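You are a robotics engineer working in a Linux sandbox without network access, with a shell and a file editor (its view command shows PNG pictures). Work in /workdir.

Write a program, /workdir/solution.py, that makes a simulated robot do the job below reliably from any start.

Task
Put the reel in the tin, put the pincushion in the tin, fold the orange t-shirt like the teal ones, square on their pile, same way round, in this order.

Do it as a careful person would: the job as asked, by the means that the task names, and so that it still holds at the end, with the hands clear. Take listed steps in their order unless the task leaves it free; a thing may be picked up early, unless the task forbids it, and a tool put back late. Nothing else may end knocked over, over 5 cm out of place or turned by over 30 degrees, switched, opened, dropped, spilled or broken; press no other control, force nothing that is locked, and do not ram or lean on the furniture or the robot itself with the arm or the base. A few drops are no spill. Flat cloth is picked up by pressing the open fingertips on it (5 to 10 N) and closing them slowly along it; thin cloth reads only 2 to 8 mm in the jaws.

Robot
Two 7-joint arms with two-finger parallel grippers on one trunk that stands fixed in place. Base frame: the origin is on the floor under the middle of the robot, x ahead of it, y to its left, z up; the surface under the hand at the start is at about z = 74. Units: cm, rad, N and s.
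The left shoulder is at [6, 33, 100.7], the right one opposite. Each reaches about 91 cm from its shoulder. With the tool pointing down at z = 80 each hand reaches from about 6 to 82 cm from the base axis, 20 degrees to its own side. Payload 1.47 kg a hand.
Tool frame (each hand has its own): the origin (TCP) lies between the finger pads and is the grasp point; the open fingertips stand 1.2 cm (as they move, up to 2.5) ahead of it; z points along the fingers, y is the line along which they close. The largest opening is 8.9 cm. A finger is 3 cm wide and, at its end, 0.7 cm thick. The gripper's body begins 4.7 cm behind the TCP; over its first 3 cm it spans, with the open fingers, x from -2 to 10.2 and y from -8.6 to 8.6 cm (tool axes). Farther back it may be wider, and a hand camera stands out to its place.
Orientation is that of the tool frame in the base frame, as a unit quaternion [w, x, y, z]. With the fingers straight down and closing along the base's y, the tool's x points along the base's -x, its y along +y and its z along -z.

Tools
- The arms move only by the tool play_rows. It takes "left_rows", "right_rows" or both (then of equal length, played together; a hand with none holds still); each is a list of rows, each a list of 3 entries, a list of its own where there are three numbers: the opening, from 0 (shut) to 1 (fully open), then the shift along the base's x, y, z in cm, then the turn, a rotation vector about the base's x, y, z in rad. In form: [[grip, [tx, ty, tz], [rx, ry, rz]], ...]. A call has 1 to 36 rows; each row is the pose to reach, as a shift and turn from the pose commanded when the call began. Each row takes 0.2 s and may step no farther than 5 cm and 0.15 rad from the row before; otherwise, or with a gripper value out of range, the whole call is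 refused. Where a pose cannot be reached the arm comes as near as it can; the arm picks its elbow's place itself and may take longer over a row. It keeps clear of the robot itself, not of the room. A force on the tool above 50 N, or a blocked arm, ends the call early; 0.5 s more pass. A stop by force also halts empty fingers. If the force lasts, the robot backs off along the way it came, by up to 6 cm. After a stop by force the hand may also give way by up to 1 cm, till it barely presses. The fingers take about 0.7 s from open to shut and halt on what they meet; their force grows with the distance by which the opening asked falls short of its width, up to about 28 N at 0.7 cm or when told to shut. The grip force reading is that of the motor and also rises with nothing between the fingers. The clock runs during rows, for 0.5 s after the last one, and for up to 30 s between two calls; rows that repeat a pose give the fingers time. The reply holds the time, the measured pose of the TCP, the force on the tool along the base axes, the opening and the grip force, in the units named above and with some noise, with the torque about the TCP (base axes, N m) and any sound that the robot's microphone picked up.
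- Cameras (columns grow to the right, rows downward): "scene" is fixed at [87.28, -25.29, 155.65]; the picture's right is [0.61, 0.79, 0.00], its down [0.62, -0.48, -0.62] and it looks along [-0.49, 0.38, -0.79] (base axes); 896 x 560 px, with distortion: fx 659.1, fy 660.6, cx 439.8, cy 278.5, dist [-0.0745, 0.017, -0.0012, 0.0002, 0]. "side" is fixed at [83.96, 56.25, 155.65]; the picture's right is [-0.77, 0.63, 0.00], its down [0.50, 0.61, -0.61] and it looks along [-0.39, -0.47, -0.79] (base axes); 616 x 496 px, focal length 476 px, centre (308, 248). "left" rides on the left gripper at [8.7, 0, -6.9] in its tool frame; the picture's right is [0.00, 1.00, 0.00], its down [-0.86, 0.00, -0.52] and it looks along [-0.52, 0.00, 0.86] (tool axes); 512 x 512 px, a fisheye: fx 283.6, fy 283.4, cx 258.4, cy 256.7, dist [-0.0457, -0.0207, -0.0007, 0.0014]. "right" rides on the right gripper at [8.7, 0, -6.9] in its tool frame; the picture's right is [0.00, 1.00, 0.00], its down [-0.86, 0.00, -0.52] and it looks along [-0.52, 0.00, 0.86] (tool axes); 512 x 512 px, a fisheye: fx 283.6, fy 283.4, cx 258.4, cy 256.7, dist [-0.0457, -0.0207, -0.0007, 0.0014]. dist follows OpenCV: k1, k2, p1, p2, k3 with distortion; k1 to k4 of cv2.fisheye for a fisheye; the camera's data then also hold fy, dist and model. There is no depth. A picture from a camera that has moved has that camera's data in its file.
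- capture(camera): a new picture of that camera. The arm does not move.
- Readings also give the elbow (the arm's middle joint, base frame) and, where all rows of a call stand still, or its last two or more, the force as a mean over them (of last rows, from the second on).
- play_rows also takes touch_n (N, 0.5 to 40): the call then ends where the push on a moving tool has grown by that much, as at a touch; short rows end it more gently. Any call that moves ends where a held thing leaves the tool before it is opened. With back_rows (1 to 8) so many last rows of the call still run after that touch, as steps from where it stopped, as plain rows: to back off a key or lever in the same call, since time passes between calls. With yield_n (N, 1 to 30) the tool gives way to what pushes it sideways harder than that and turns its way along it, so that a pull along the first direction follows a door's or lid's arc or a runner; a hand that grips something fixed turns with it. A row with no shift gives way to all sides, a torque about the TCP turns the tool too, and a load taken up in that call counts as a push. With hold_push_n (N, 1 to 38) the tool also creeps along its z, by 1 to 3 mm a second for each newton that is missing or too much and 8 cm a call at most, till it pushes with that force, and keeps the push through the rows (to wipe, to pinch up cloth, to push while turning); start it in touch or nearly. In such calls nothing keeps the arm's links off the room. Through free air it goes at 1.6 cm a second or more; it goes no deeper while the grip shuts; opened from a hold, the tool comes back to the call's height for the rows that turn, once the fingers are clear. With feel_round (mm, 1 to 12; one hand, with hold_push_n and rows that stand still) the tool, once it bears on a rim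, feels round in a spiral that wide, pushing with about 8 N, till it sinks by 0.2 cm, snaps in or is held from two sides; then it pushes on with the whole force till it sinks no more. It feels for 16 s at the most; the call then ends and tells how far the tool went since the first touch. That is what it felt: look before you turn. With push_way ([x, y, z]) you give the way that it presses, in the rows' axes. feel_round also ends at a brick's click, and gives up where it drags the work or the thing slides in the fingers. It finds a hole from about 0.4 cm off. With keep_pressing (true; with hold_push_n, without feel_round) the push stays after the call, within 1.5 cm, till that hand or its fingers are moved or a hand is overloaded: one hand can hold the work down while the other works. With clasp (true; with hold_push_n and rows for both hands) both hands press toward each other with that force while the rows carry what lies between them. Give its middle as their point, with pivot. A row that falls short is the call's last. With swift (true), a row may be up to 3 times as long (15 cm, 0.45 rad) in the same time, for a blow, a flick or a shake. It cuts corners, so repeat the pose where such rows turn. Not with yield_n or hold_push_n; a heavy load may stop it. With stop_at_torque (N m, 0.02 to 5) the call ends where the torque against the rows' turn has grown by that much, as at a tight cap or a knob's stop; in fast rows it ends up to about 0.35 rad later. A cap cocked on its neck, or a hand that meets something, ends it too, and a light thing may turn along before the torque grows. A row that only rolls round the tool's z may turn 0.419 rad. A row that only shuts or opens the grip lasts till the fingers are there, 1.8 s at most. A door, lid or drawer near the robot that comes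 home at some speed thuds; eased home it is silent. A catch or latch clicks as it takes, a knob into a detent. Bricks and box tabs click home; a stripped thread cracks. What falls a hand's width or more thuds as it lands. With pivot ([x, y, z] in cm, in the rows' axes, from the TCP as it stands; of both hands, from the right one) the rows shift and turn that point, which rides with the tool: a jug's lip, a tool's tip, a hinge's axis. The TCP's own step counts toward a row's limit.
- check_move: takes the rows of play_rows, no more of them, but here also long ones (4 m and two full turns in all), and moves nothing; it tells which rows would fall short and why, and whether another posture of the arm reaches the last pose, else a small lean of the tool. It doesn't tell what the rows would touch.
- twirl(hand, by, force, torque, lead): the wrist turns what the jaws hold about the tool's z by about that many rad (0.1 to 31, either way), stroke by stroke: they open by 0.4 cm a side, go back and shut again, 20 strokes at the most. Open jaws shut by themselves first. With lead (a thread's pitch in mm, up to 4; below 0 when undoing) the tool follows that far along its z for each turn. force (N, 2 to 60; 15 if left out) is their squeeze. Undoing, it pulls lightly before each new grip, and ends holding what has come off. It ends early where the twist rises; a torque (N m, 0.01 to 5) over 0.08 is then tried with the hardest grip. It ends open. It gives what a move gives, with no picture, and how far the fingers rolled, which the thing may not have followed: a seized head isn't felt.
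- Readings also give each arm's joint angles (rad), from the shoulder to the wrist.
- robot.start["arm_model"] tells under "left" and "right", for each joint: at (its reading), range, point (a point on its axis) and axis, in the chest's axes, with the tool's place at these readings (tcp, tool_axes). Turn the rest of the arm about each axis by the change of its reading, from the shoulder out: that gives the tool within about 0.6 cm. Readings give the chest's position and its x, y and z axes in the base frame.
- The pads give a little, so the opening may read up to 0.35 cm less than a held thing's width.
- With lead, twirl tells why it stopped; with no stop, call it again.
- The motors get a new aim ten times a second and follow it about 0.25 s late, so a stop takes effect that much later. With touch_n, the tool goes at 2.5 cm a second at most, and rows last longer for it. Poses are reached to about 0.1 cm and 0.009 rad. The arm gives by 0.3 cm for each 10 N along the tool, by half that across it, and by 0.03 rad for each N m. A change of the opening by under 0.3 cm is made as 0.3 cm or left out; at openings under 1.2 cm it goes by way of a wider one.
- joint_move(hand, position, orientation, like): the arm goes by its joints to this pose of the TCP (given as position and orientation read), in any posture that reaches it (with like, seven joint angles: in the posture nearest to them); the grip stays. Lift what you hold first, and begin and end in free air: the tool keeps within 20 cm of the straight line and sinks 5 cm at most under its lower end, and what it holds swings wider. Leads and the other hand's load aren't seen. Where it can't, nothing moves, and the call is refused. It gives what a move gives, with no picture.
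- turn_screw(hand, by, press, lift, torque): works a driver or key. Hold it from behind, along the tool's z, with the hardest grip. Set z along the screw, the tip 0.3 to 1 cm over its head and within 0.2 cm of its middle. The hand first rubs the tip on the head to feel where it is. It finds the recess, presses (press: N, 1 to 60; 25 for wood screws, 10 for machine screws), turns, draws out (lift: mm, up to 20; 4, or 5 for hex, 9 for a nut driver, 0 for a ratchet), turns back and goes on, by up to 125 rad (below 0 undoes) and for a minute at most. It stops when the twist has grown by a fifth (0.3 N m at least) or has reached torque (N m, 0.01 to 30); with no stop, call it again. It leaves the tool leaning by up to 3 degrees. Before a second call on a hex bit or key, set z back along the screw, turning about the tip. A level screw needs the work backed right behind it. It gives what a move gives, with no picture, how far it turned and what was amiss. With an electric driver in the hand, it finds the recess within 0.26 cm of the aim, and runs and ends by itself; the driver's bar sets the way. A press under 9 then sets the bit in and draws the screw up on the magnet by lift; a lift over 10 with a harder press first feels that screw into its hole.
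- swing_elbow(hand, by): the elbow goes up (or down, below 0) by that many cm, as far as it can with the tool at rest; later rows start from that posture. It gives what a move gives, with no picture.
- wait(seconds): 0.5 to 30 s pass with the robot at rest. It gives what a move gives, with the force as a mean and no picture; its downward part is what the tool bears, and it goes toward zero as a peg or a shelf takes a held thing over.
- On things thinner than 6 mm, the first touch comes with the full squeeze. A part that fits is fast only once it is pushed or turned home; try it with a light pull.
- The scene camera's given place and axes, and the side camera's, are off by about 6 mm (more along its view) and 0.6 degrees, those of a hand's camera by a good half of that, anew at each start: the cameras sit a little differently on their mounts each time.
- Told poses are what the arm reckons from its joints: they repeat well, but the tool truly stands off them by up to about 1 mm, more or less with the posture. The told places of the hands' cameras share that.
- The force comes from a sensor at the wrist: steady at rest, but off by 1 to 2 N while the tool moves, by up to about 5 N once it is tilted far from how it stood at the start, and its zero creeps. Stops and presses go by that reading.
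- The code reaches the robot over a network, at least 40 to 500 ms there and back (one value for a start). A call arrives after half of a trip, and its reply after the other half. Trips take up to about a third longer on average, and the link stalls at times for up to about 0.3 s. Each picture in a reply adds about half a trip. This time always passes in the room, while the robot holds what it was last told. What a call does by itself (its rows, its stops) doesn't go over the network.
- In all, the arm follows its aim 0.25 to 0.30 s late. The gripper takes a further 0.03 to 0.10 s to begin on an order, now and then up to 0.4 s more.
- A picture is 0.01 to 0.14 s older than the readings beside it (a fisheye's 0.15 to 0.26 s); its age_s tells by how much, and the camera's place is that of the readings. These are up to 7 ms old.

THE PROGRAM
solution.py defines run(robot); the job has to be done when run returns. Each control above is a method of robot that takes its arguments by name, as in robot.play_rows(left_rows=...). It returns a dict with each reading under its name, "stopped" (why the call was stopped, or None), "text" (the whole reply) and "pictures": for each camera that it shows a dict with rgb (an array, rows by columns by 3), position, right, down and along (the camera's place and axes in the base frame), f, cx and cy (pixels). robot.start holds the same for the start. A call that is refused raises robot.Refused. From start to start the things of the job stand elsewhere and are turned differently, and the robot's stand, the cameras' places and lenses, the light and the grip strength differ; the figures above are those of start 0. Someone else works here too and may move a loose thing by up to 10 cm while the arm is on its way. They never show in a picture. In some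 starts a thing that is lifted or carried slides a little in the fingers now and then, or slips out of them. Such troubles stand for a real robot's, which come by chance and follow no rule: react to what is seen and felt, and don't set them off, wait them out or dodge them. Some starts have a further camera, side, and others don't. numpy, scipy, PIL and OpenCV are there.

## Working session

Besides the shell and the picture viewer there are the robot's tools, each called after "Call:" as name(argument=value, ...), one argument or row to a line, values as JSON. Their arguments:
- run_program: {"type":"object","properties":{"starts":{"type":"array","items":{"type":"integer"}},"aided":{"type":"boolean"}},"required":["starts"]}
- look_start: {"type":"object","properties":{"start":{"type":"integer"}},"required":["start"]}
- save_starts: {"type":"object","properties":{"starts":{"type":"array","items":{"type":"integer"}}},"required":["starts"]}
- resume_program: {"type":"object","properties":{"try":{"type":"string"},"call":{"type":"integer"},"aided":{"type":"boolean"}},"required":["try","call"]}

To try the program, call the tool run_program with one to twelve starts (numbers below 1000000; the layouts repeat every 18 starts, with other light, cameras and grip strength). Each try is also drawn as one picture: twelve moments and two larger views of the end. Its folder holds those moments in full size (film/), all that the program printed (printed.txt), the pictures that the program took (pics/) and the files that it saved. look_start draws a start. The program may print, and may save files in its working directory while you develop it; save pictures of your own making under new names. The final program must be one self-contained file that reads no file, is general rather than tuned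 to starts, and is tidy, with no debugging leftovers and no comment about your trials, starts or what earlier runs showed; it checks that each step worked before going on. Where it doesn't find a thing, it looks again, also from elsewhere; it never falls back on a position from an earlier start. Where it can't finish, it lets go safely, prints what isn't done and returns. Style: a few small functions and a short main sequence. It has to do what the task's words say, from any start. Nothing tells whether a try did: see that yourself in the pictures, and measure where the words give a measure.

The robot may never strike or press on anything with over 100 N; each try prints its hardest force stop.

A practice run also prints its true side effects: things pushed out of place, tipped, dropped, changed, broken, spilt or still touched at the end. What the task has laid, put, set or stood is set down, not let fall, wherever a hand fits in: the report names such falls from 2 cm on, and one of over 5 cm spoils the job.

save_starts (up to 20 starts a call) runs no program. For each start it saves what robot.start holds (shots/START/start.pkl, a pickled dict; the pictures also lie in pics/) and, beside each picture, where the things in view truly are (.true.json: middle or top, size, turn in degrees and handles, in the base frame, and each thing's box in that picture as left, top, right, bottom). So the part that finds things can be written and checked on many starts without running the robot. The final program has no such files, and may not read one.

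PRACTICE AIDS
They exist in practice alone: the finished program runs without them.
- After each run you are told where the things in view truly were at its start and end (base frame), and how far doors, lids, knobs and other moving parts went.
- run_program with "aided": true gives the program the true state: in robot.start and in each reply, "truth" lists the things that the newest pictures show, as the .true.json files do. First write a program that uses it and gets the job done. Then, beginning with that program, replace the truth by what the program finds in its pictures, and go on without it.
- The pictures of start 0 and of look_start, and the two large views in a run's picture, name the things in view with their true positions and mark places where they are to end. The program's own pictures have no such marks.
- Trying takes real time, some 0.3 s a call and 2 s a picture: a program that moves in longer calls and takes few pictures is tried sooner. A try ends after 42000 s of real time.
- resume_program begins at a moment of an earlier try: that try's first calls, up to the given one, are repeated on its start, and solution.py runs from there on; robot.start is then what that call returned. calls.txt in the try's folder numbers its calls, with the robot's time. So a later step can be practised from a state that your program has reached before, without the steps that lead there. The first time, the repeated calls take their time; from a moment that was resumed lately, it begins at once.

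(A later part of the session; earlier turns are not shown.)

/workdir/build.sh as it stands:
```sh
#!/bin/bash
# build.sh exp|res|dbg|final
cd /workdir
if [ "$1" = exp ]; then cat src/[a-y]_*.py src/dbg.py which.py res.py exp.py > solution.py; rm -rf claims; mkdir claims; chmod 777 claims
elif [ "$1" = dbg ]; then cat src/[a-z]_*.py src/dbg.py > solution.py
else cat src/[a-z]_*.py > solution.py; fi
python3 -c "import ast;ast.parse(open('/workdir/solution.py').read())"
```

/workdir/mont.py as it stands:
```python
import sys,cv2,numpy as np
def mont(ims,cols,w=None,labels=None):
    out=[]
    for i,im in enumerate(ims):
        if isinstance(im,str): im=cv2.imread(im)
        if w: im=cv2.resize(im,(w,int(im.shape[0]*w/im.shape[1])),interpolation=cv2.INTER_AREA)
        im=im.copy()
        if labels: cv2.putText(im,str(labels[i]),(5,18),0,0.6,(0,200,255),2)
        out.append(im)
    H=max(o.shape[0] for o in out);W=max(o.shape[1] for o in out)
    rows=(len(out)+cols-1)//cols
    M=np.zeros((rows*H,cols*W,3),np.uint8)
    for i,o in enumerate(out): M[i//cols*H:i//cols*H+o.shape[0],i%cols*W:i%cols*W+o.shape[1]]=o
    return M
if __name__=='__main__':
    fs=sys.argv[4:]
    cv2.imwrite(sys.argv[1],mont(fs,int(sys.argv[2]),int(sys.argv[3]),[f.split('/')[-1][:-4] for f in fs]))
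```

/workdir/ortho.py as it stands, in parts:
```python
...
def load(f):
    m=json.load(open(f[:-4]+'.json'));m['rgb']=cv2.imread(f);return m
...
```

```bash
cd /workdir && cat old/exp009.py
```

```text
VAR = { # pull, release, order, xf, cross, g
 0:('drape',1,'SHSH',7.6,'H',3.), 1:('drape',2,'SSHH',8.6,'C',3.), 5:('drape',0,'SHSH',7.6,'H',2.2), 12:('direct',1,'HSHS',8.6,'C',3.),
 15:('drape',2,'SHSH',7.6,'H',2.2), 7:('direct',0,'SSHH',8.6,'C',3.), 16:('drape',1,'SSHH',7.6,'H',2.2), 8:('slant',1,'SHSH',7.6,'C',3.),
 14:('drape',2,'SSHH',8.6,'H',3.), 2:('slant',1,'SHSH',8.6,'H',2.2), 11:('drape',2,'SHSH',8.6,'C',3.), 4:('zigzag',1,'SSHH',7.6,'H',3.)}
def T(rig):
    rig.picture('scene'); t = shirt_truth(rig)
    if t is None:
        for c in ('right','left'):
            rig.picture(c); t = t or shirt_truth(rig)
    return np.array(t['own_corners']), np.array(t['neck'])
def late():
    if time.time()-T0 > 115*60: raise Failed('late')
def run(robot):
    rig = Rig(robot); w = which(robot); V = VAR.get(w, VAR[0]); log('variant', V)
    scene = Scene(rig)
    try: job(rig, scene, V)
    except Failed as e: print(e)
def take_sleeve(rig, scene, lane):
    toward = None
    for _ in range(4):
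        p, way = find_flap(scene, toward); log('flap', p.round(1), way.round(2))
        hand, side = take_flap(rig, p, way)
        if not has_cloth(rig, hand): continue
        if hand == 'left': return side
        pass_flap(rig, scene, lane, side); toward = -scene.table.inward
    raise Failed('no flap')
def grip_point(rig, h): return rig.place(h) + 1.5*rig.turn(h).apply(UP)
def let_go(rig, hands, width, shift):
    rig.move({h: [(None,None,width), (rig.place(h)+UP*8+shift(h), None, None)] for h in hands})
def open_shirt(rig, scene, lane):
    table = scene.table
    side = take_sleeve(rig, scene, lane)
    for k in range(3):
        top = hang(rig, side); tip = lowest_tip(rig, top); oc, nk = T(rig)
        log('HANG', 'tip', None if tip is None else (tip-top).round(1), 'corners', (oc-top).round(1).tolist(), 'neck', (nk-top).round(1))
        if np.linalg.norm(oc[3]-HANG) > 9: raise Failed('not S3')
        if tip is None or np.linalg.norm(tip-oc[2]) > 3.5: log('WRONG TIP'); tip = oc[2]
        ok = take_tip(rig, tip); oc, nk = T(rig); dd = np.linalg.norm(oc-grip_point(rig,'right'), axis=1); log('GRAB', rig.opening('right'), dd.round(1))
        if ok and dd[2] < 5 and dd[1] > 3.5: break
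    else: raise Failed('no sleeve')
    span = np.linalg.norm(grip_point(rig,'left')-grip_point(rig,'right'))+3
    cameras = {'left': side*table.left, 'right': table.left}
    far = min(deepest(table, lane, span, 30), 31); d1 = np.clip(far-26, -3, 4); log('span', span, 'far', far)
    rig.move(spread(table, lane, span, cameras, [(far, 37), (far, 28), (d1, 14), (d1/2+4, 10), (9, 1.5)]), step=4.2); T(rig)
    let_go(rig, HANDS, 3.5, lambda h: table.left*SIDE[h]*2)
def pull_middle(rig, scene, lane):
    cloth, rim = look_at_shirt(scene, lane.spot(22, 0), height=42); oc, nk = T(rig); c = hem_corners(cloth, scene.table.inward)
    log('MID', lane.local(oc).round(1).tolist(), 'neck', lane.local(nk).round(1), 'seen', [lane.local(c[h]).round(1).tolist() for h in HANDS])
    now = Frame((c['left']+c['right'])/2, across(c['left']-c['right']))
    q = now.local(cloth); edge = q[abs(q[:,1]) < 2][:,0].min(); h = nearest_hand(lane.hem); p = now.spot(edge+2., 0)
    if not pinch(rig, {h: (p, astride(h, p, -now.way), 0*UP)}, 4.): log('PINCH MISSED')
    T(rig); goal = lane.spot(2., 0)
    rig.move({h: [carrying(h, p+(goal-p)*t, .6, -lane.way) for t in (.1, .4, .7, 1)]}, step=3); T(rig)
    let_go(rig, [h], 4.4, lambda h: scene.table.inward*1)
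def pull_hem(rig, scene, lane, how):
    table = scene.table
    cloth, rim = look_at_shirt(scene, lane.spot(26, 0), height=40); oc, nk = T(rig); c = hem_corners(cloth, table.inward)
    log('LAID', lane.local(oc).round(1).tolist(), 'neck', lane.local(nk).round(1), nk[2], 'seen', [lane.local(c[h]).round(1).tolist() for h in HANDS])
    if max(gap(c['left'], oc[0]), gap(c['right'], oc[1])) > 6: log('CORNERS OFF'); c = {'left': at(oc[0],TABLE), 'right': at(oc[1],TABLE)}
    now = Frame((c['left']+c['right'])/2, across(c['left']-c['right'])); g = 2.8
    if now.way @ lane.way < .7 or gap(c['left'], c['right']) < 18: raise Failed('hem not flat')
    p = {h: c[h]+now.way*2+now.left*SIDE[h]*g for h in HANDS}
    aims = {h: (p[h], astride(h, p[h], -now.way) or facing(h, p[h]+6*UP), now.left*SIDE[h]) for h in HANDS}
    if not pinch(rig, aims, g+1.6): log('PINCH MISSED'); raise Failed('hem pinch missed')
    T(rig); span = min(gap(p['left'], p['right'])+2, 32-2*g); cam = {h: table.inward for h in HANDS}
    d0 = table.depth(now.hem); goal = HEM_DEPTH-2; d = min(deepest(table, lane, span, 2), goal); log('pull to', d, 'span', span)
    lead = nearest_hand(lane.hem); shift = table.left*SIDE[lead]*(goal-d)*(.45 if how == 'slant' else .15)
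    start = Frame(lane.hem-shift, lane.way)
    if how in ('drape', 'slant'):
        rig.move(spread(table, start, span, cam, [(d0-4, 10), (2, 36), (-6, 32)]), step=4.6); T(rig)
        rig.move(spread(table, start, span, cam, [(-5, 18), (4, 7), (14, 1.5), (d, .8)] if d > 16 else [(-5, 18), (4, 7), (d, .8)]), step=4)
    else:
        rig.move(spread(table, start, span, cam, [(d0-4, 10), (2, 46)]), step=4.6); T(rig)
        if how == 'direct': rig.move(spread(table, start, span, cam, [(2, 39), (d-6, 4), (d, .8)]), step=4)
        else: rig.move(spread(table, start, span, cam, [(0, 40), (12, 27), (5, 17), (d-2, 2), (d, .8)]), step=4)
    T(rig)
    if d < goal-1 and how != 'zigzag':
        h = OTHER[lead]; here = table.spot(start.hem@table.left+SIDE[lead]*span/2, d); there = here+table.inward*(goal-d)+shift
        rig.move({h: [(None,None,3.), (rig.place(h)+3*UP-table.inward*0,None,4.), (rig.place(h)+12*UP+table.left*SIDE[h]*4,None,None)],
                  lead: [carrying(lead, here+(there-here)*t, .8, table.inward) for t in (.05, .3, 1)]}, step=4); T(rig)
        let_go(rig, [lead], 4.4, lambda h: table.inward*0)
    else: let_go(rig, HANDS, 4.4, lambda h: table.inward*0)
    if how == 'zigzag': pull_middle(rig, scene, lane)
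def fold_over(rig, frame, along, edge, fold, V):
    late(); g = V[5]; d = -np.sign(edge)*frame.left; w = abs(edge)-fold
    start = frame.spot(along, edge)+g*d; end = frame.spot(along, edge)+d*(2*w-g-1.3); h = nearest_hand(start, end)
    log('FOLD', h, np.round([along, edge, fold], 1))
    def turn_at(p, s): return Rot.from_rotvec(across(d)*np.radians(40*s*(V[1]==2)))*(upright(h,p,d) or facing(h,p))
    for k in range(2):
        if pinch(rig, {h: (start, turn_at(start+6*UP, 0), d)}, g+1.5+k): break
        log('PINCH MISSED'); start = start+d*1.
    W = arc(start, end, turn_at, 1.9 if V[1]==2 else 1.5); p, R, _ = W[-1]
    rig.move({h: W}, step=3.6); T(rig); W = [(None,None,3.5)]
    if V[1] == 1: W += [(p+d*4+UP*.3,None,None,2), (p+d*4+UP*8,None,None)]
    elif V[1] == 0: W += [(p+UP*8,None,None)]
    else: W += [(p-R.apply(UP)*3+d*2,None,None),(p+d*5+UP*9,None,None)]
    rig.move({h: W}, step=3.6)
def fold_sides(rig, scene, lane, V):
    cloth, rim = look_at_shirt(scene, lane.spot(22, 0)); oc, nk = T(rig)
    frame = fit(HALF, rim, Frame((oc[0]+oc[1])/2, nk-(oc[0]+oc[1])/2))
    res = np.percentile(abs(outside(HALF, frame.local(rim))), [50,80,95])
    log('FLAT', lane.local(frame.hem).round(1), (frame.way@lane.left).round(2), 'corners', frame.local(oc).round(1).tolist(), 'neck', frame.local(nk).round(1), 'res', res.round(1))
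    if frame.local(nk)[0] < 34: raise Failed('flap not out')
    for kind, sg in zip(V[2], (-1,1,-1,1) if V[2]=='SSHH' else (-1,-1,1,1)):
        q = frame.local(oc); S = kind == 'S'; a, e = q[(3 if sg<0 else 2) if S else (0 if sg<0 else 1)]
        if e*sg < 11: log('ALREADY IN', kind, a, e); continue
        if S: fold_over(rig, frame, a, e, 9.2+(abs(e)-25.5)/2*0, V)
        else: fold_over(rig, frame, a+2, e, V[3]-(16-abs(e))/2, V)
        cloth, rim = look_at_shirt(scene, frame.spot(22, 0), nearest_hand(frame.spot(20, sg*6)), height=40); oc, nk = T(rig); log('AFTER', kind, frame.local(oc).round(1).tolist(), oc[:,2], frame.local(nk).round(1))
    return frame, cloth
def fold_across(rig, scene, frame, cloth, V):
    late(); q = frame.local(cloth); mid = [(lambda y:(y.max()+y.min())/2)(q[abs(q[:,0]-a)<2][:,1]) for a in (8,33)]
    way = level(frame.spot(33,mid[1])-frame.spot(8,mid[0])); frame = Frame(frame.spot(8,mid[0])-8*way, way)
    q = frame.local(cloth); frame = Frame(frame.spot(q[abs(q[:,1])<3][:,0].min(),0), way); q = frame.local(cloth)
    log('STRIP', frame.hem.round(1), way.round(2), q[:,0].max(), [np.ptp(q[abs(q[:,0]-a)<1][:,1]).round(1) for a in (3,12,21,30,37)])
    if V[4] == 'H':
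        start, end, d = frame.spot(2.2, 0), frame.spot(39-2.2-1, 0), way; h = nearest_hand(start, end)
        def turn_at(p, s): return (s == 0 and squared(h, p, -way, -way)) or squared(h, p, -way, outward(h,p), 15) or facing(h,p)
        ok = pinch(rig, {h: (start, turn_at(start+5*UP, 0), 0*UP)}, 6.)
    else:
        start, end, d = frame.spot(35.5, 0), frame.spot(4, 0), -way; h = nearest_hand(start, end); cam = beside(h, start, way)
        def turn_at(p, s): return squared(h, p, cam, outward(h,p)) or facing(h,p)
        ok = pinch(rig, {h: (start, turn_at(start+5*UP, 0), d)}, 6.)
    log('cross pinch', ok, rig.opening(h)); T(rig)
    W = arc(start, end, turn_at, 2.8); p = W[-1][0]
    rig.move({h: W[:3]}, step=3.6); T(rig)
    rig.move({h: W[3:]}, step=3.6); T(rig)
    rig.move({h: [(None,None,4.),(p+d*4+UP*.3,None,None,2),(p+d*4+UP*9,None,None)]}, step=3.6)
    return frame if V[4] == 'H' else Frame(frame.spot(42,0), -way)
def transfer(rig, scene, frame, V):
    pile = scene.find('pile'); way = frame.way
    h = nearest_hand(frame.spot(20,0), pile.middle+pile.way*11)
    cloth, rim = look_at_shirt(scene, frame.spot(30,0), h, 38, 1.5); T(rig); late()
    q = frame.local(cloth); a0, a1 = q[abs(q[:,1])<4][:,0].min(), q[:,0].max(); y = q[q[:,0]<a0+8][:,1]; Lb = 22.
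    log('BUNDLE', a0, a1-a0, np.ptp(q[:,1]), np.ptp(y))
    start = frame.spot(a0+4., (y.max()+y.min())/2); near = pile.middle-pile.way*(Lb/2)
    cam = beside(h, start, way); sg = np.sign(cam@scene.table.left)
    R = upright(h, start+5*UP, way) or squared(h, start+5*UP, cam, outward(h,start))
    ok = pinch(rig, {h: (start, R, way)}, 6.4); log('bundle pinch', ok, rig.opening(h)); T(rig)
    def over(u, H):
        p = near+pile.way*u
        return carrying(h, p, 4.2+H, across(pile.way)*sg)
    rig.move({h: [(rig.place(h)+UP*5+way,None,None), carrying(h, start+way*Lb*.6, Lb+7, cam)]}, step=3.6); T(rig)
    rig.move({h: [over(Lb+3, Lb+2)]}); T(rig)
    W = [over(Lb+1, Lb-4), over(Lb*.5, Lb*.42), over(3.2, 1.8)]; p = W[-1][0]
    rig.move({h: W}, step=2.8); T(rig)
    rig.move({h: [(None,None,6.),(p-pile.way*2+UP*2,None,None),(p-pile.way*3+UP*10,None,None)]}, step=3)
    scene.view(pile.middle, 36, h); T(rig)
def job(rig, scene, V):
    for n in ('reel', 'pincushion'): put_in_tin(rig, scene, n)
    scene.find('pile'); lane = choose_lane(scene); log('lane', lane.hem.round(1)); clear_lane(rig, scene, lane)
    open_shirt(rig, scene, lane)
    pull_hem(rig, scene, lane, V[0])
    frame, cloth = fold_sides(rig, scene, lane, V)
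    frame = fold_across(rig, scene, frame, cloth, V)
    transfer(rig, scene, frame, V)
```

View /workdir/start0/pics/000_scene.png

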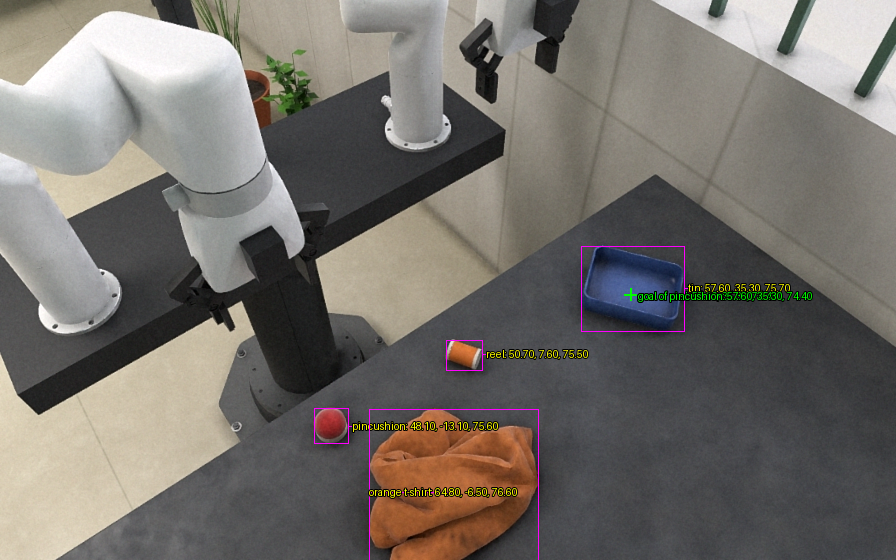

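```bash
cd /workdir && ./build.sh exp && cat seq.py stage.py dryres.py fake.py | cut -c1-260
```

```text
"""seq.py out run cols width [x0 y0 x1 y1]: all pictures of a run in order"""
import sys,glob,cv2
from mont import mont
out,run,cols,w=sys.argv[1:5];box=list(map(int,sys.argv[5:9]))
fs=sorted(glob.glob(f'/workdir/runs/{run}/c*.png'));ims=[];labs=[];w=int(w)
for f in fs:
    im=cv2.imread(f)
    if 'scene' in f:
        if box: im=im[box[1]:box[3],box[0]:box[2]]
    else:
        im=im[40:360,56:456]
    ims.append(im);labs.append(f.split('/')[-1][:6])
cv2.imwrite(out,mont(ims,int(cols),w,labs))
"""stage.py out run cols half cell starts... : hand pictures after the first lay, one row per start"""
import sys,glob,json,cv2
from ortho import *
out,run,cols,half,cell=sys.argv[1:6]
ims=[];labs=[]
for s in sys.argv[6:]:
    fs=[f for f in sorted(glob.glob(f'runs/{run}_start{s}/c*_*t.png'))]
    k=[i for i,f in enumerate(fs) if any('look_at_shirt' in w for w in json.load(open(f[:-4]+'.json'))['who'])]
    fs=fs[k[0]:] if k else []
    fs=[f for f in fs if not any('find' in w for w in json.load(open(f[:-4]+'.json'))['who'])][:int(cols)]
    row=[ortho(f,float(half),float(cell)) for f in fs]
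    labs+=[s+' '+f.split('/')[-1][:4] for f in fs]+['']*(int(cols)-len(fs))
    ims+=row+[np.zeros((10,10,3),np.uint8)]*(int(cols)-len(fs))
cv2.imwrite(out,mont(ims,int(cols),None,labs))
"""dry run of a resume experiment: SHAPES are painted in turn at each look"""
import sys,os,numpy as np
sys.path.insert(0,'/workdir');os.makedirs('/tmp/dry',exist_ok=True);os.chdir('/tmp/dry')
from fake import Fake
def rect(c,w,L,W):
    c=np.array([*c,75.]);w=np.array([*w,0.]);l=np.array([-w[1],w[0],0]);return [c+a*L/2*w+b*W/2*l for a,b in((1,1),(1,-1),(-1,-1),(-1,1))]
lay=int(sys.argv[1]);shapes=eval(sys.argv[2])
for v in sys.argv[3:]:
    os.environ['VAR']=v;G={};exec(compile(open('/workdir/solution.py').read(),'solution.py','exec'),G);R=Fake(lay)
    rig=G['Rig'](R)
    for h in('left','right'): rig.unwind(h,np.array([48.,27*G['SIDE'][h],108]),24)
    R.truth=[];R.start=dict(R.start,**{k:x for k,x in R.read().items() if k!='pictures'})
    for h in('left','right'):R.start[h+'_finger_force']=0
    it=iter(shapes);la=G['look_at_shirt'];S={}
    def look(*a,**k):
        S['p']=rect(*next(it,shapes[-1]));R.paint=lambda:[(S['p'],(200,100,40))];return la(*a,**k)
    G['look_at_shirt']=look;G['run'](R);G['LOG'].flush();prev=''
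    for l in open('log.txt'):
        if '!!' in l: print(prev[:62],l.strip()[5:170])
        elif l[0]!='#' and 'TEXT' not in l: print(l.strip()[:150])
        prev=l
    print('t',round(R.t))
"""offline stand-in: DLS IK, synthetic pictures of flat polygons"""
import numpy as np, pickle, cv2, copy
from scipy.spatial.transform import Rotation as Rot
import kin
LIM=np.array(kin.M['left']['range'])
def ik(h,q,p,R,iters=12):
    q=np.array(q,float)
    for i in range(iters):
        t,A,pts,ax=kin.fk(h,q)
        e=np.r_[(p-t)/100,.3*Rot.from_matrix(R@A.T).as_rotvec()]
        J=np.r_[np.cross(ax,(t-pts)/100).T,.3*ax.T]
        Ji=J.T@np.linalg.inv(J@J.T+2e-4*np.eye(6))
        g=np.zeros(7);g[2]=-.03*q[2]
        near=np.maximum(q-(LIM[:,1]-.4),0)+np.minimum(q-(LIM[:,0]+.4),0);g-=.3*near
        d=Ji@e+(np.eye(7)-Ji@J)@g
        q=np.clip(q+d*min(1,.25/abs(d).max()),LIM[:,0],LIM[:,1])
        if i>2 and np.linalg.norm(e)<5e-4:break
    t,A,pts,ax=kin.fk(h,q)
    return q,np.linalg.norm(t-p),Rot.from_matrix(R@A.T).magnitude()
def seg(a,b,c,d):
    s=np.linspace(0,1,9)[:,None];P=a+(b-a)*s;Q=c+(d-c)*s
    return np.linalg.norm(P[:,None]-Q[None],axis=-1).min()
def links(h,q):
    t,A,pts,ax=kin.fk(h,q);w=t-24.7*A[:,2]-7.6*(pts[6]-pts[5]-((pts[6]-pts[5])@A[:,2])*A[:,2])/7.6
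    el=pts[3];f=t-24.7*A[:,2]
    return [(pts[1],el,6),(el,pts[5],5),(pts[5],f,5),(f,t-6*A[:,2],5.5),(t-6*A[:,2],t,2.5),(t-7*A[:,2],t-7*A[:,2]+10*A[:,0],2.5)]
class Fake:
    class Refused(Exception):pass
    def __init__(s,i,verbose=True):
        D=pickle.load(open(f'/workdir/shots/{i}/start.pkl','rb'));s.start=D;s.v=verbose
        s.q={h:np.array(D[h+'_joint angles']) for h in('left','right')};s.g={h:1. for h in s.q};s.t=0;s.held=.3;s.paint=None;s.truth=None;s.bad=[]
        s.cmd={h:kin.fk(h,s.q[h])[:2] for h in s.q}
    def read(s,text=''):
        r={'clock':s.t,'stopped':None,'text':text,'truth':s.truth,'pictures':{}}
        for h in s.q:
            t,A,pts,ax=kin.fk(h,s.q[h])
            r.update({h+'_position':t.tolist(),h+'_orientation':np.roll(Rot.from_matrix(A).as_quat(),1).tolist(),h+'_opening':max(s.g[h]*8.88,s.held),h+'_contact_force':[0,0,0],h+'_joint angles':s.q[h].tolist(),h+'_elbow':pts[3].tolist(),h+'_finger_force':0})
        return r
    def play_rows(s,left_rows=None,right_rows=None,**o):
        rows={h:r for h,r in(('left',left_rows),('right',right_rows)) if r};n=len(next(iter(rows.values())));assert 1<=n<=36 and all(len(r)==n for r in rows.values())
        base=dict(s.cmd);msg=[];Q={h:[] for h in rows};dmin=99;k3=3 if o.get('swift') else 1
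        for k in range(n):
            for h,r in rows.items():
                g,d,w=r[k];p=base[h][0]+d;R=Rot.from_rotvec(w).as_matrix()@base[h][1]
                assert np.linalg.norm(p-s.cmd[h][0])<=5.001*k3,'step';assert Rot.from_matrix(R@s.cmd[h][1].T).magnitude()<=.1501*k3,'turn'
                q,ep,er=ik(h,s.q[h],p,R,25);jump=abs(q-s.q[h]).max();s.q[h]=q;s.cmd[h]=(p,R);s.g[h]=g;Q[h].append(q)
                if ep>.5 or er>.04:msg.append(f'{h} short row {k} {ep:.1f} {er:.2f}')
                if jump>.5:msg.append(f'{h} jump {jump:.1f} row {k}')
            A,B=links('left',s.q['left']),links('right',s.q['right'])
            dmin=min(dmin,min(seg(a,b,c,d)-r1-r2 for a,b,r1 in A for c,d,r2 in B))
        s.t+=.2*n+.5
        if msg and __import__('os').environ.get('Q'): print({h:np.round(Q[h],1) for h in Q})
        for h in rows:
            q=np.array(Q[h])
            if abs(q[:,2]).max()>.8 or q[:,3].max()>2.8 or q[:,5].min()<-1 or abs(q[:,4]).max()>1.5 or abs(q[:,6]).max()>2.7:
                msg.append(f'{h} q3 {abs(q[:,2]).max():.1f} q4 {q[:,3].max():.2f} q5 {abs(q[:,4]).max():.1f} q6 {q[:,5].min():.1f} q7 {abs(q[:,6]).max():.1f}')
        if dmin<4:msg.append(f'arms {dmin:.0f}')
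        return s.read('\n'.join('!! '+m for m in msg[:2]+msg[2:][-2:]))
    def joint_move(s,hand,position,orientation,like=None):
        R=Rot.from_quat(np.roll(orientation,-1)).as_matrix();s.q[hand]=ik(hand,like,np.array(position),R,50)[0];s.cmd[hand]=(np.array(position),R);s.t+=3;return s.read()
    def swing_elbow(s,hand,by): s.t+=1;return s.read('!! swing')
    def wait(s,seconds): s.t+=seconds;return s.read()
    def capture(s,camera):
        c=dict(s.start['pictures'][camera])
        if camera in s.q:
            t,A,_,_=kin.fk(camera,s.q[camera]);c.update(position=(t+A@[8.7,0,-6.9]).tolist(),right=(A@[0,1,0]).tolist(),down=(A@[-.857,0,-.515]).tolist(),along=(A@[-.515,0,.857]).tolist())
        im=np.full_like(c['rgb'],70)
        from cam import project
        for P,col in (s.paint() if s.paint else []):
            P=np.array(P,float);P=np.concatenate([np.linspace(a,b,12) for a,b in zip(P,np.roll(P,-1,0))]);u,v=project(c,P);ok=u>-900
            if ok.sum()>2:cv2.fillPoly(im,[np.stack([u,v],1)[ok].round().astype('i4')],col)
        c['rgb']=im;return {'pictures':{camera:c},'truth':s.truth,'text':''}
```

Call:
resume_program(
  try="009_start7",
  call=110,
  aided=true,
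)

```text
start 7: the program ran to its end; ended at 238 s after 32 calls; force stops 0; side effects: none; picture: runs/012_start7/film.png
truly, at the start (base frame, cm): reel middle [51.0, 28.7, 75.5], turned 43.0 degrees; mending tin top [54.7, 47.5, 74.4], turned -63.0 degrees; pincushion middle [48.4, -28.3, 75.6], turned -25.0 degrees; orange t-shirt middle [62.7, 9.2, 76.6], its own corners (two of the hem, then the upper outer ends) [[64.4, 8.4, 74.1], [61.3, 14.3, 74.1], [59.2, 18.0, 74.5], [68.9, 1.5, 74.1]], the middle of its top edge [63.2, 20.7, 74.1], 24% lying open; tin middle [54.7, 47.5, 75.7], turned -63.0 degrees; folded teal t-shirt middle [69.1, -16.2, 77.1], turned -110.0 degrees; folded teal t-shirt middle [69.6, -16.9, 75.0], turned -113.0 degrees
truly, at the end (base frame, cm): reel middle [54.7, 49.9, 75.9], turned -63.0 degrees; mending tin top [56.4, 51.4, 74.4], turned -63.0 degrees; pincushion middle [59.1, 53.2, 76.0], turned 58.0 degrees; orange t-shirt middle [69.3, -7.2, 77.4], its own corners (two of the hem, then the upper outer ends) [[71.4, 11.5, 75.2], [85.3, -0.6, 75.4], [73.3, -12.0, 79.2], [73.3, -3.4, 75.5]], the middle of its top edge [75.8, -16.5, 78.3], 43% lying open; folded teal t-shirt middle [69.1, -16.2, 77.1], turned -110.0 degrees; folded teal t-shirt middle [69.6, -17.0, 75.0], turned -113.0 degrees
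0 ('two', 'high', 0) 06:59:32
07:17:22
```

```bash
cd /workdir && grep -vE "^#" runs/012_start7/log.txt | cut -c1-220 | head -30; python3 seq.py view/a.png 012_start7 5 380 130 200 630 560
```

```text
variant 0 ('two', 'high', 0) 1798613972.7455556
   TEXT ["stopped in row 5 (left hand): the force on the tool changed by as much as was asked; the commanded pose now lies on the row's line, as far along as the tool got"]
grip at {'left': np.float64(39.8), 'right': np.float64(40.8)} fold 20.199999999999996
cross True [0.36, 0.36]
BUNDLE [66.  15.6 74. ] [ 1. -0.  0.] size 22.0 23.4 fill 0.78
bundle grip True [0.31] 22.3999999999776
teal [([69.1, -16.2], -110.0), ([69.6, -16.9], -113.0)]
teal [([69.1, -16.2], -110.0), ([69.6, -16.9], -113.0)]
teal [([69.1, -16.2], -110.0), ([69.6, -17.0], -113.0)]
END [70.2 -8.5 74. ] [ 0.78 -0.62  0.  ] size 24.9 29.6 fill 0.66
pile [ 69.1 -16.2  77.1] [ 0.94 -0.34  0.  ]
teal [([69.1, -16.2], -110.0), ([69.6, -17.0], -113.0)]
```

View /workdir/view/a.png

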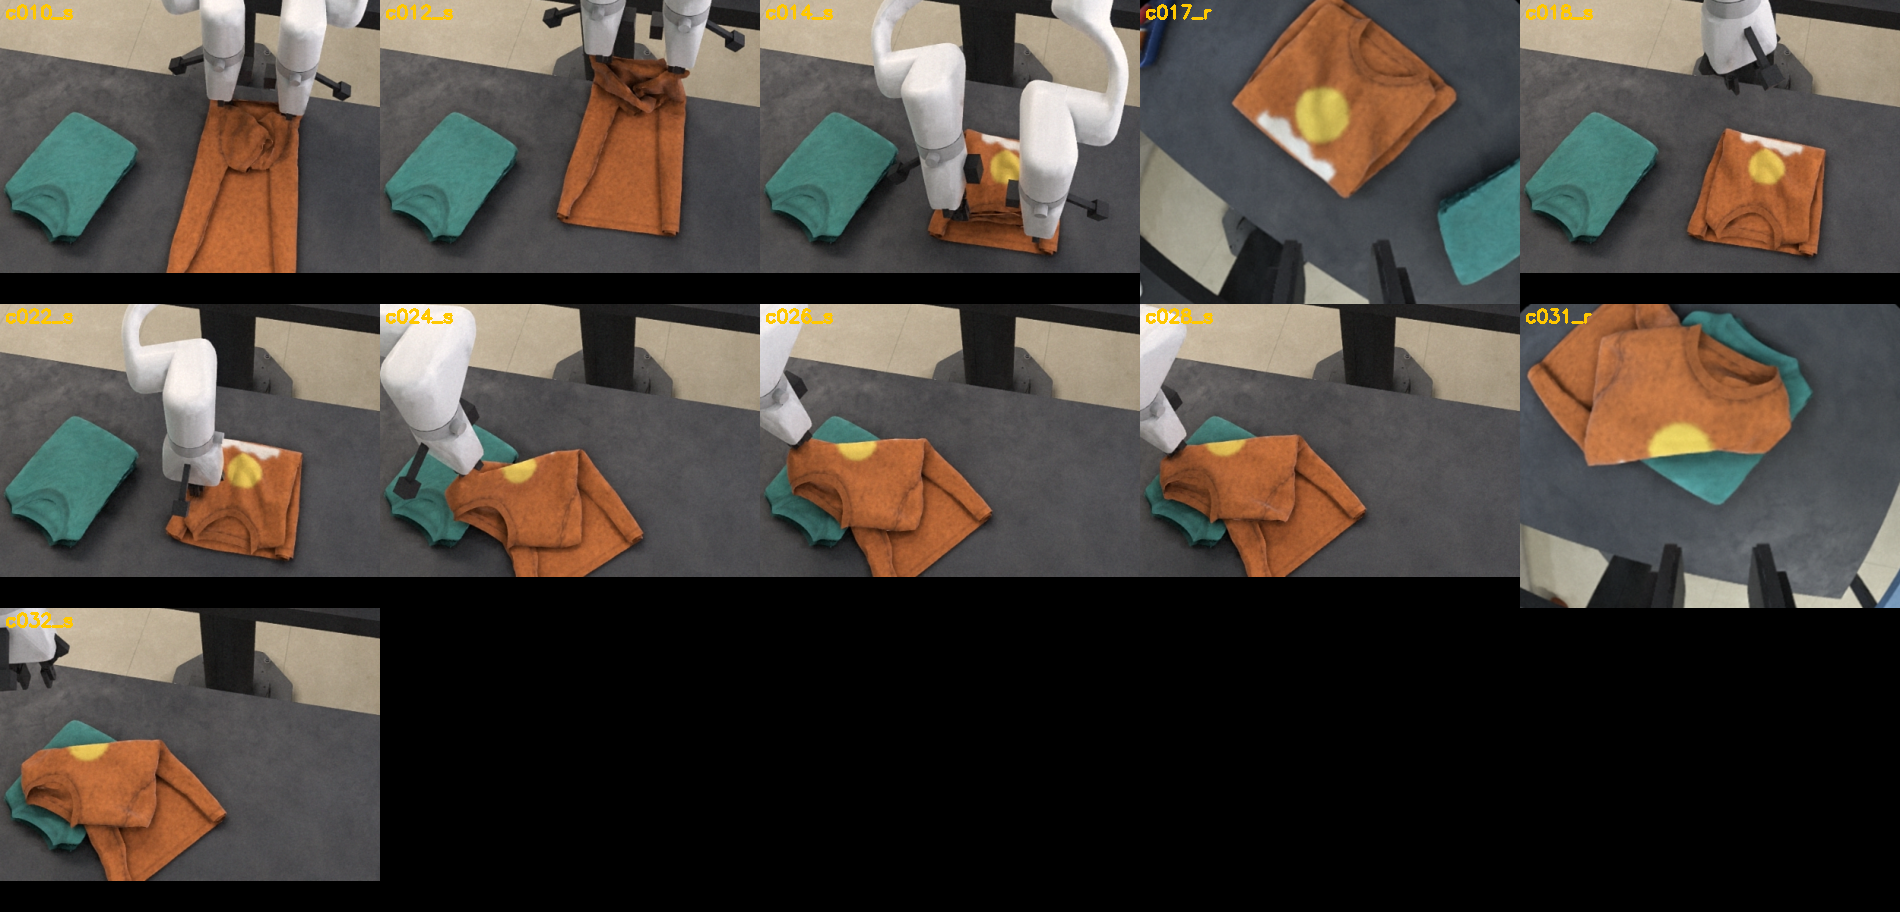

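```bash
cd /workdir; python3 seq.py view/a.png 010_start7 7 270 130 200 630 560; python3 seq.py view/b.png 011_start7 7 270 130 200 630 560; python3 -c "
import cv2,numpy as np
a=cv2.imread('view/a.png');b=cv2.imread('view/b.png');cv2.imwrite('view/a.png',np.vstack([a,b]))"; grep -vE "^#" runs/010_start7/log.txt runs/011_start7/log.txt | cut -c1-170 | grep -v TEXT
```

```text
runs/010_start7/log.txt:variant 0 ('two', 'side', 2.5) 1798605770.5667014
runs/010_start7/log.txt:STRIP [87.2 16.8 74. ] [-1.   -0.03  0.  ] 43.8 [22.3, 21.6, 20.4, 19.3, 19.1]
runs/010_start7/log.txt:grip at {'left': np.float64(39.77107860832146), 'right': np.float64(40.764457732134545)} fold 21.935097410327323
runs/010_start7/log.txt:cross True [0.64, 0.31]
runs/010_start7/log.txt:BUNDLE [64.4 16.  74. ] [1.   0.01 0.  ] size 23.2 23.5 fill 0.8
runs/010_start7/log.txt:bundle grip True 0.53
runs/010_start7/log.txt:END [ 69.1 -15.4  74. ] [ 0.93 -0.36  0.  ] size 21.6 19.2 fill 0.78
runs/010_start7/log.txt:pile [ 69.1 -16.2  77.1] [ 0.94 -0.34  0.  ]
runs/011_start7/log.txt:variant 1 ('one', 'side', 0.8) 1798606871.477357
runs/011_start7/log.txt:STRIP [87.6 16.8 74. ] [-1.   -0.03  0.  ] 44.2 [22.4, 21.6, 20.4, 19.6, 19.1]
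runs/011_start7/log.txt:grip at {'left': np.float64(39.51713043035676)} fold 22.3036615672697
runs/011_start7/log.txt:cross True [0.36]
runs/011_start7/log.txt:BUNDLE [78.7 16.1 74. ] [ 1. -0.  0.] size 24.0 23.6 fill 0.83
runs/011_start7/log.txt:bundle grip True 0.31
runs/011_start7/log.txt:END [ 67.9 -14.9  74. ] [ 0.97 -0.23  0.  ] size 21.2 19.9 fill 0.75
runs/011_start7/log.txt:pile [ 69.1 -16.2  77.1] [ 0.94 -0.34  0.  ]
```

View /workdir/view/a.png

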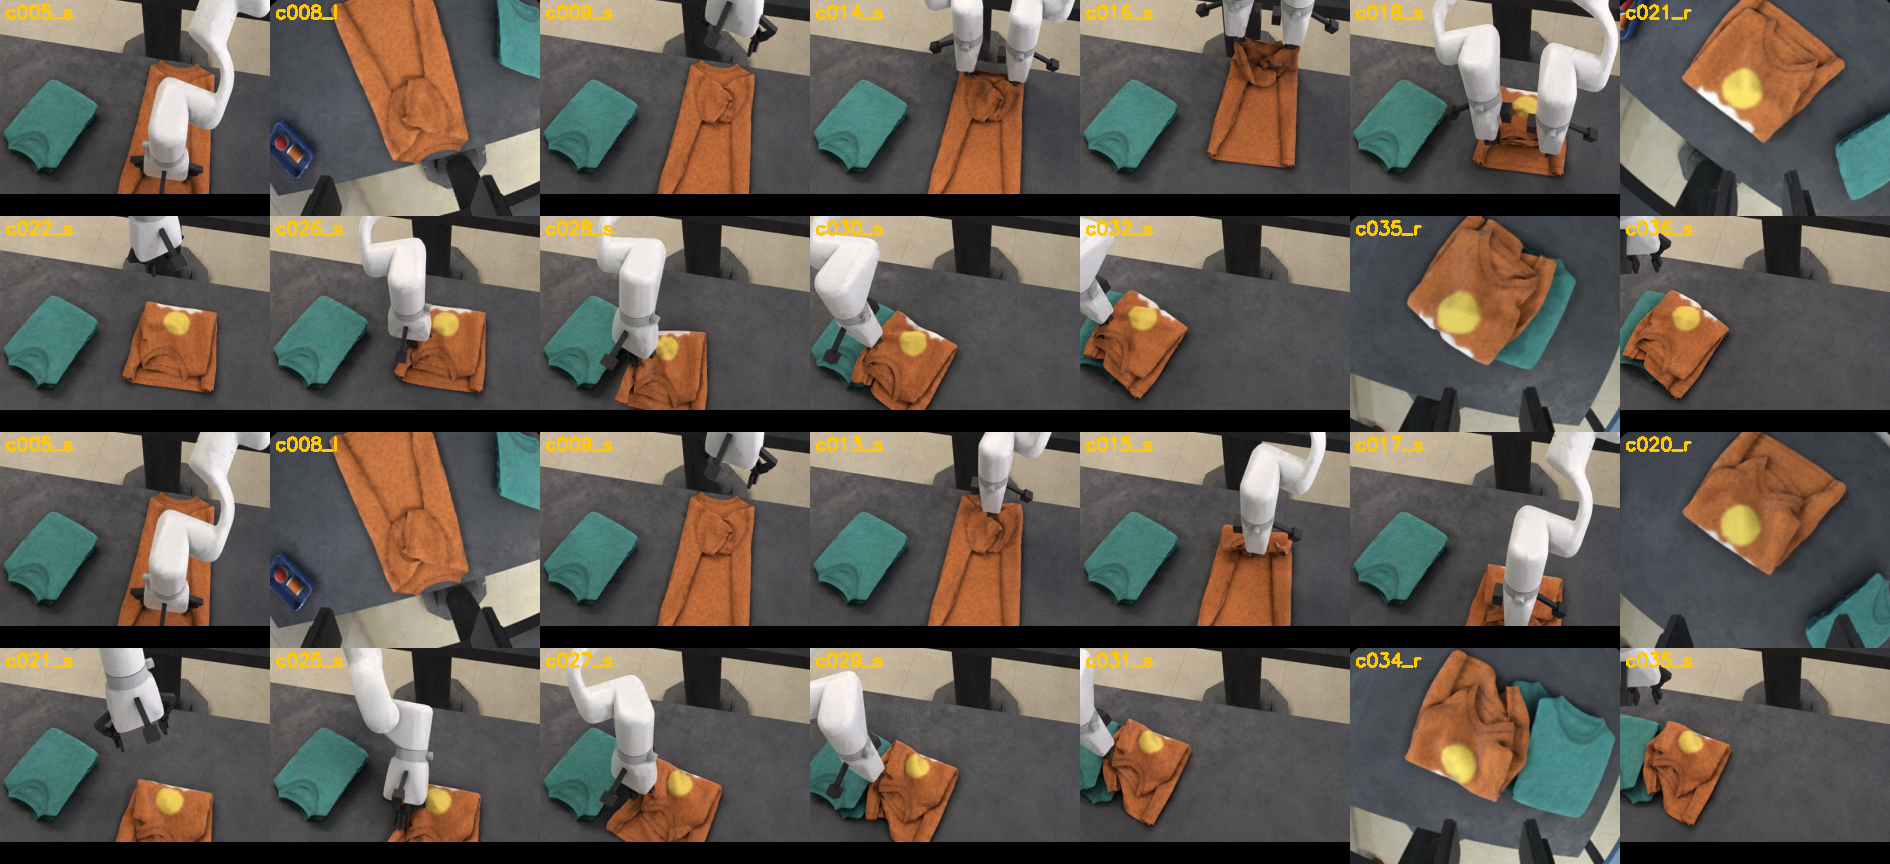

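```bash
cd /workdir && python3 -c "
import cv2,numpy as np
from mont import mont
fs=['c026','c028','c030','c032','c036']
ims=[cv2.imread(f'runs/010_start7/{f}_scene.png')[250:560,60:600] for f in fs]
ims.append(cv2.imread('runs/010_start7/c035_right.png')[20:300,30:510])
cv2.imwrite('view/a.png',mont(ims,3,620,fs+['hand']))"; grep -E "^#(2[2-9]|3[0-9]) " runs/010_start7/log.txt | grep -v " pic " | cut -c1-150; grep -n "truly" -A0 runs/010_start7/*.txt | cut -c1-200 | head -3; ls runs/010_start7 | head -40; python3 -c "
import json;print(json.dumps([t for t in json.load(open('/workdir/shots/7/pics/000_scene.true.json')) if 'teal' in t['name'] or 'orange' in t['name']])[:1500])"
```

```text
#23 play_ 7 ['pinch:890', 'transfer:1023'] t=222.4 r=2535 R[64.3,5.3,81.5] F[0.1,-0.1,0.1] o=5.04 e=-13 q=[-2.2,-1.0,2.6,1.1,0.5,1.1,0.4]
#24 play_ 3 ['pinch:892', 'transfer:1023'] t=223.7 r=2556 R[64.5,5.5,77.0] F[-0.5,0.6,6.6] o=5.07 e=-13 q=[-2.2,-1.1,2.6,1.1,0.6,1.0,0.3]
#25 play_ 4 ['pinch:897', 'transfer:1023'] t=225.2 r=2612 R[64.5,7.5,77.2] F[-0.3,-2.8,10.2] o=0.53 e=-12 q=[-2.2,-1.1,2.6,1.0,0.6,1.1,0.4]
#27 play_ 7 ['transfer:1027', 'job:1038'] t=227.6 r=2701 R[73.3,-1.5,83.4] F[0.0,0.4,-0.3] o=0.31 e=-14 q=[-2.3,-1.1,2.4,1.0,0.5,1.0,0.7]
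#29 play_ 5 ['transfer:1027', 'job:1038'] t=229.7 r=2782 R[70.7,-11.9,83.2] F[0.1,0.3,-0.2] o=0.31 e=-19 q=[-2.5,-1.0,2.5,1.1,0.6,1.2,0.4]
#31 play_ 6 ['transfer:1027', 'job:1038'] t=231.8 r=2858 R[66.3,-23.9,81.6] F[0.4,1.1,0.4] o=0.31 e=-20 q=[-2.4,-0.8,2.4,1.6,0.6,1.0,0.2]
#33 play_ 6 ['transfer:1029', 'job:1038'] t=234.5 r=2918 R[65.4,-26.8,91.5] F[-0.1,-0.2,0.2] o=4.0 e=-23 q=[-2.4,-0.6,2.3,1.5,0.5,1.2,0.2]
#34 play_ 5 ['look_at_shirt:687', 'bundle:1005'] t=236.2 r=2922 R[61.7,-18.2,102.0] F[0.0,-0.2,-0.2] o=4.0 e=-26 q=[-2.2,-0.3,2.4,1.6,0.2,1.1,-0.2]
c005_scene.json
c005_scene.png
c008_left.json
c008_left.png
c009_scene.json
c009_scene.png
c014_scene.json
c014_scene.png
c016_scene.json
c016_scene.png
c018_scene.json
c018_scene.png
c021_right.json
c021_right.png
c022_scene.json
c022_scene.png
c026_scene.json
c026_scene.png
c028_scene.json
c028_scene.png
c030_scene.json
c030_scene.png
c032_scene.json
c032_scene.png
c035_right.json
c035_right.png
c036_scene.json
c036_scene.png
calls.txt
film
film.png
log.txt
pics
printed.txt
solution.pyTraceback (most recent call last):
  File "<string>", line 2, in <module>
    import json;print(json.dumps([t for t in json.load(open('/workdir/shots/7/pics/000_scene.true.json')) if 'teal' in t['name'] or 'orange' in t['name']])[:1500])
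                                                                                                                       ~^^^^^^^^
TypeError: string indices must be integers, not 'str'
```

View /workdir/view/a.png

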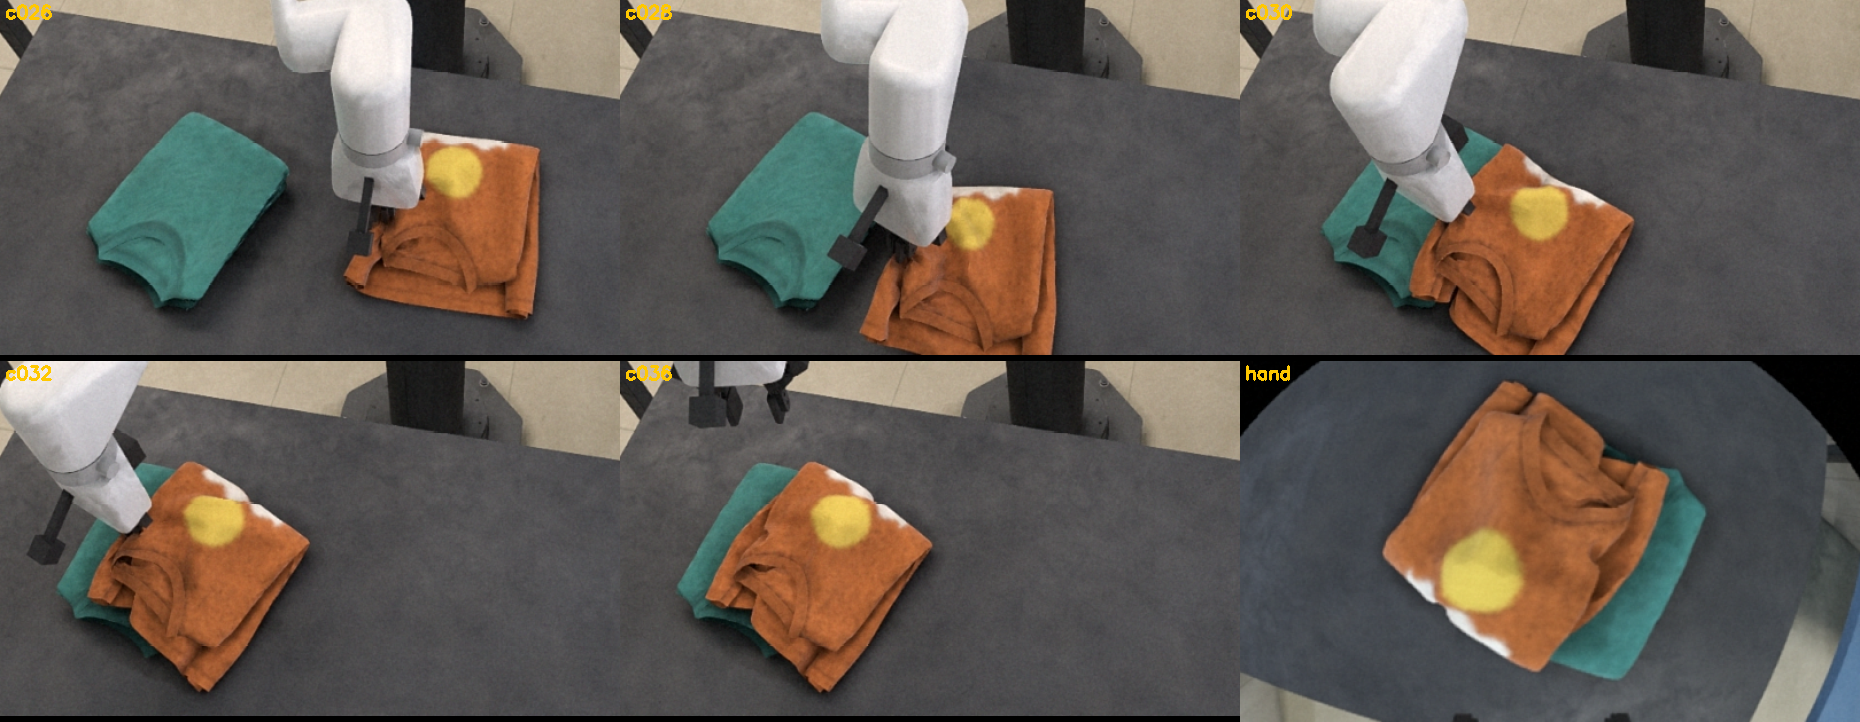

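```bash
cd /workdir
cat lay.py | head -40; python3 - <<'E'
import pickle,numpy as np
L=pickle.load(open('/workdir/layouts.pkl','rb'))
print(L[0].keys())
for i in range(18):
    o=L[i];inw=o['inward'];left=np.array([-inw[1],inw[0],0])
    f=lambda p:(round(float(p@left)),round(float(p@inw-o['near'])))
    pm,pw=o['pile'][:2];R=np.array([6,-33,0]);Ls=np.array([6,33,0])
    pl=np.array([-pw[1],pw[0],0])
    d=lambda p,s:round(float(np.hypot(*(p-s)[:2])))
    print(i,'ang',round(np.degrees(np.arctan2(inw[1],inw[0]))),'near',o['near'],'tin',f(o['tin'][0]),'pile',f(pm),'rel',round(np.degrees(np.arctan2(pw@left,pw@inw))),'R: c',d(pm,R),'rightmid',d(pm-9.5*pl,R),'leftmid',d(pm+9.5*pl,R),'stage',d(pm+24*pl,R),'stage sd',f(pm+24*pl),'az',round(np.degrees(np.arctan2((pm-R)@pl,(pm-R)@pw))), 'shirt',f(o['shirt'][0]))
E
```

```text
from tv import *
from mont import mont
L=pickle.load(open('layouts.pkl','rb'))
S=2.6
def px(p): return (int((75-p[1])*S),int((115-p[0])*S))
def poly(im,P,c,t=1): cv2.polylines(im,[np.array([px(p) for p in P])],True,c,t,cv2.LINE_AA)
def rect(m,w,a,b): return [m+w*a/2*i+across(w)*b/2*j for i,j in((1,1),(1,-1),(-1,-1),(-1,1))]
def draw(i):
    o=L[i];im=np.full((int(115*S),int(170*S),3),255,'u1')
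    inw=o['inward'];l=across(inw)
    poly(im,[inw*o['near']+l*200,inw*o['near']-l*200],(0,0,0))
    for h,c in(('left',(0,0,255)),('right',(255,0,0))):
        for r in(72,82): cv2.circle(im,px(SHOULDER[h]),int(r*S),c,1,cv2.LINE_AA)
        cv2.circle(im,px(SHOULDER[h]),3,c,-1)
    poly(im,rect(*o['tin']),(160,60,0),2);poly(im,rect(*o['pile']),(120,160,0),2)
    cv2.line(im,px(o['pile'][0]),px(o['pile'][0]+o['pile'][1]*11),(120,160,0),2)
    T=truth(i)
    if 'shirt' in T:
        poly(im,T['shirt']['corners'],(0,120,255),1);cv2.circle(im,px(T['shirt']['own_corners'][3]),3,(0,120,255),-1)
    return im
if __name__=='__main__':
    cv2.imwrite('view/m.png',mont([draw(i) for i in range(18)],4,None,list(range(18))))
dict_keys(['inward', 'near', 'tin', 'pile'])Traceback (most recent call last):
  File "<stdin>", line 10, in <module>
KeyError: 'shirt'
```

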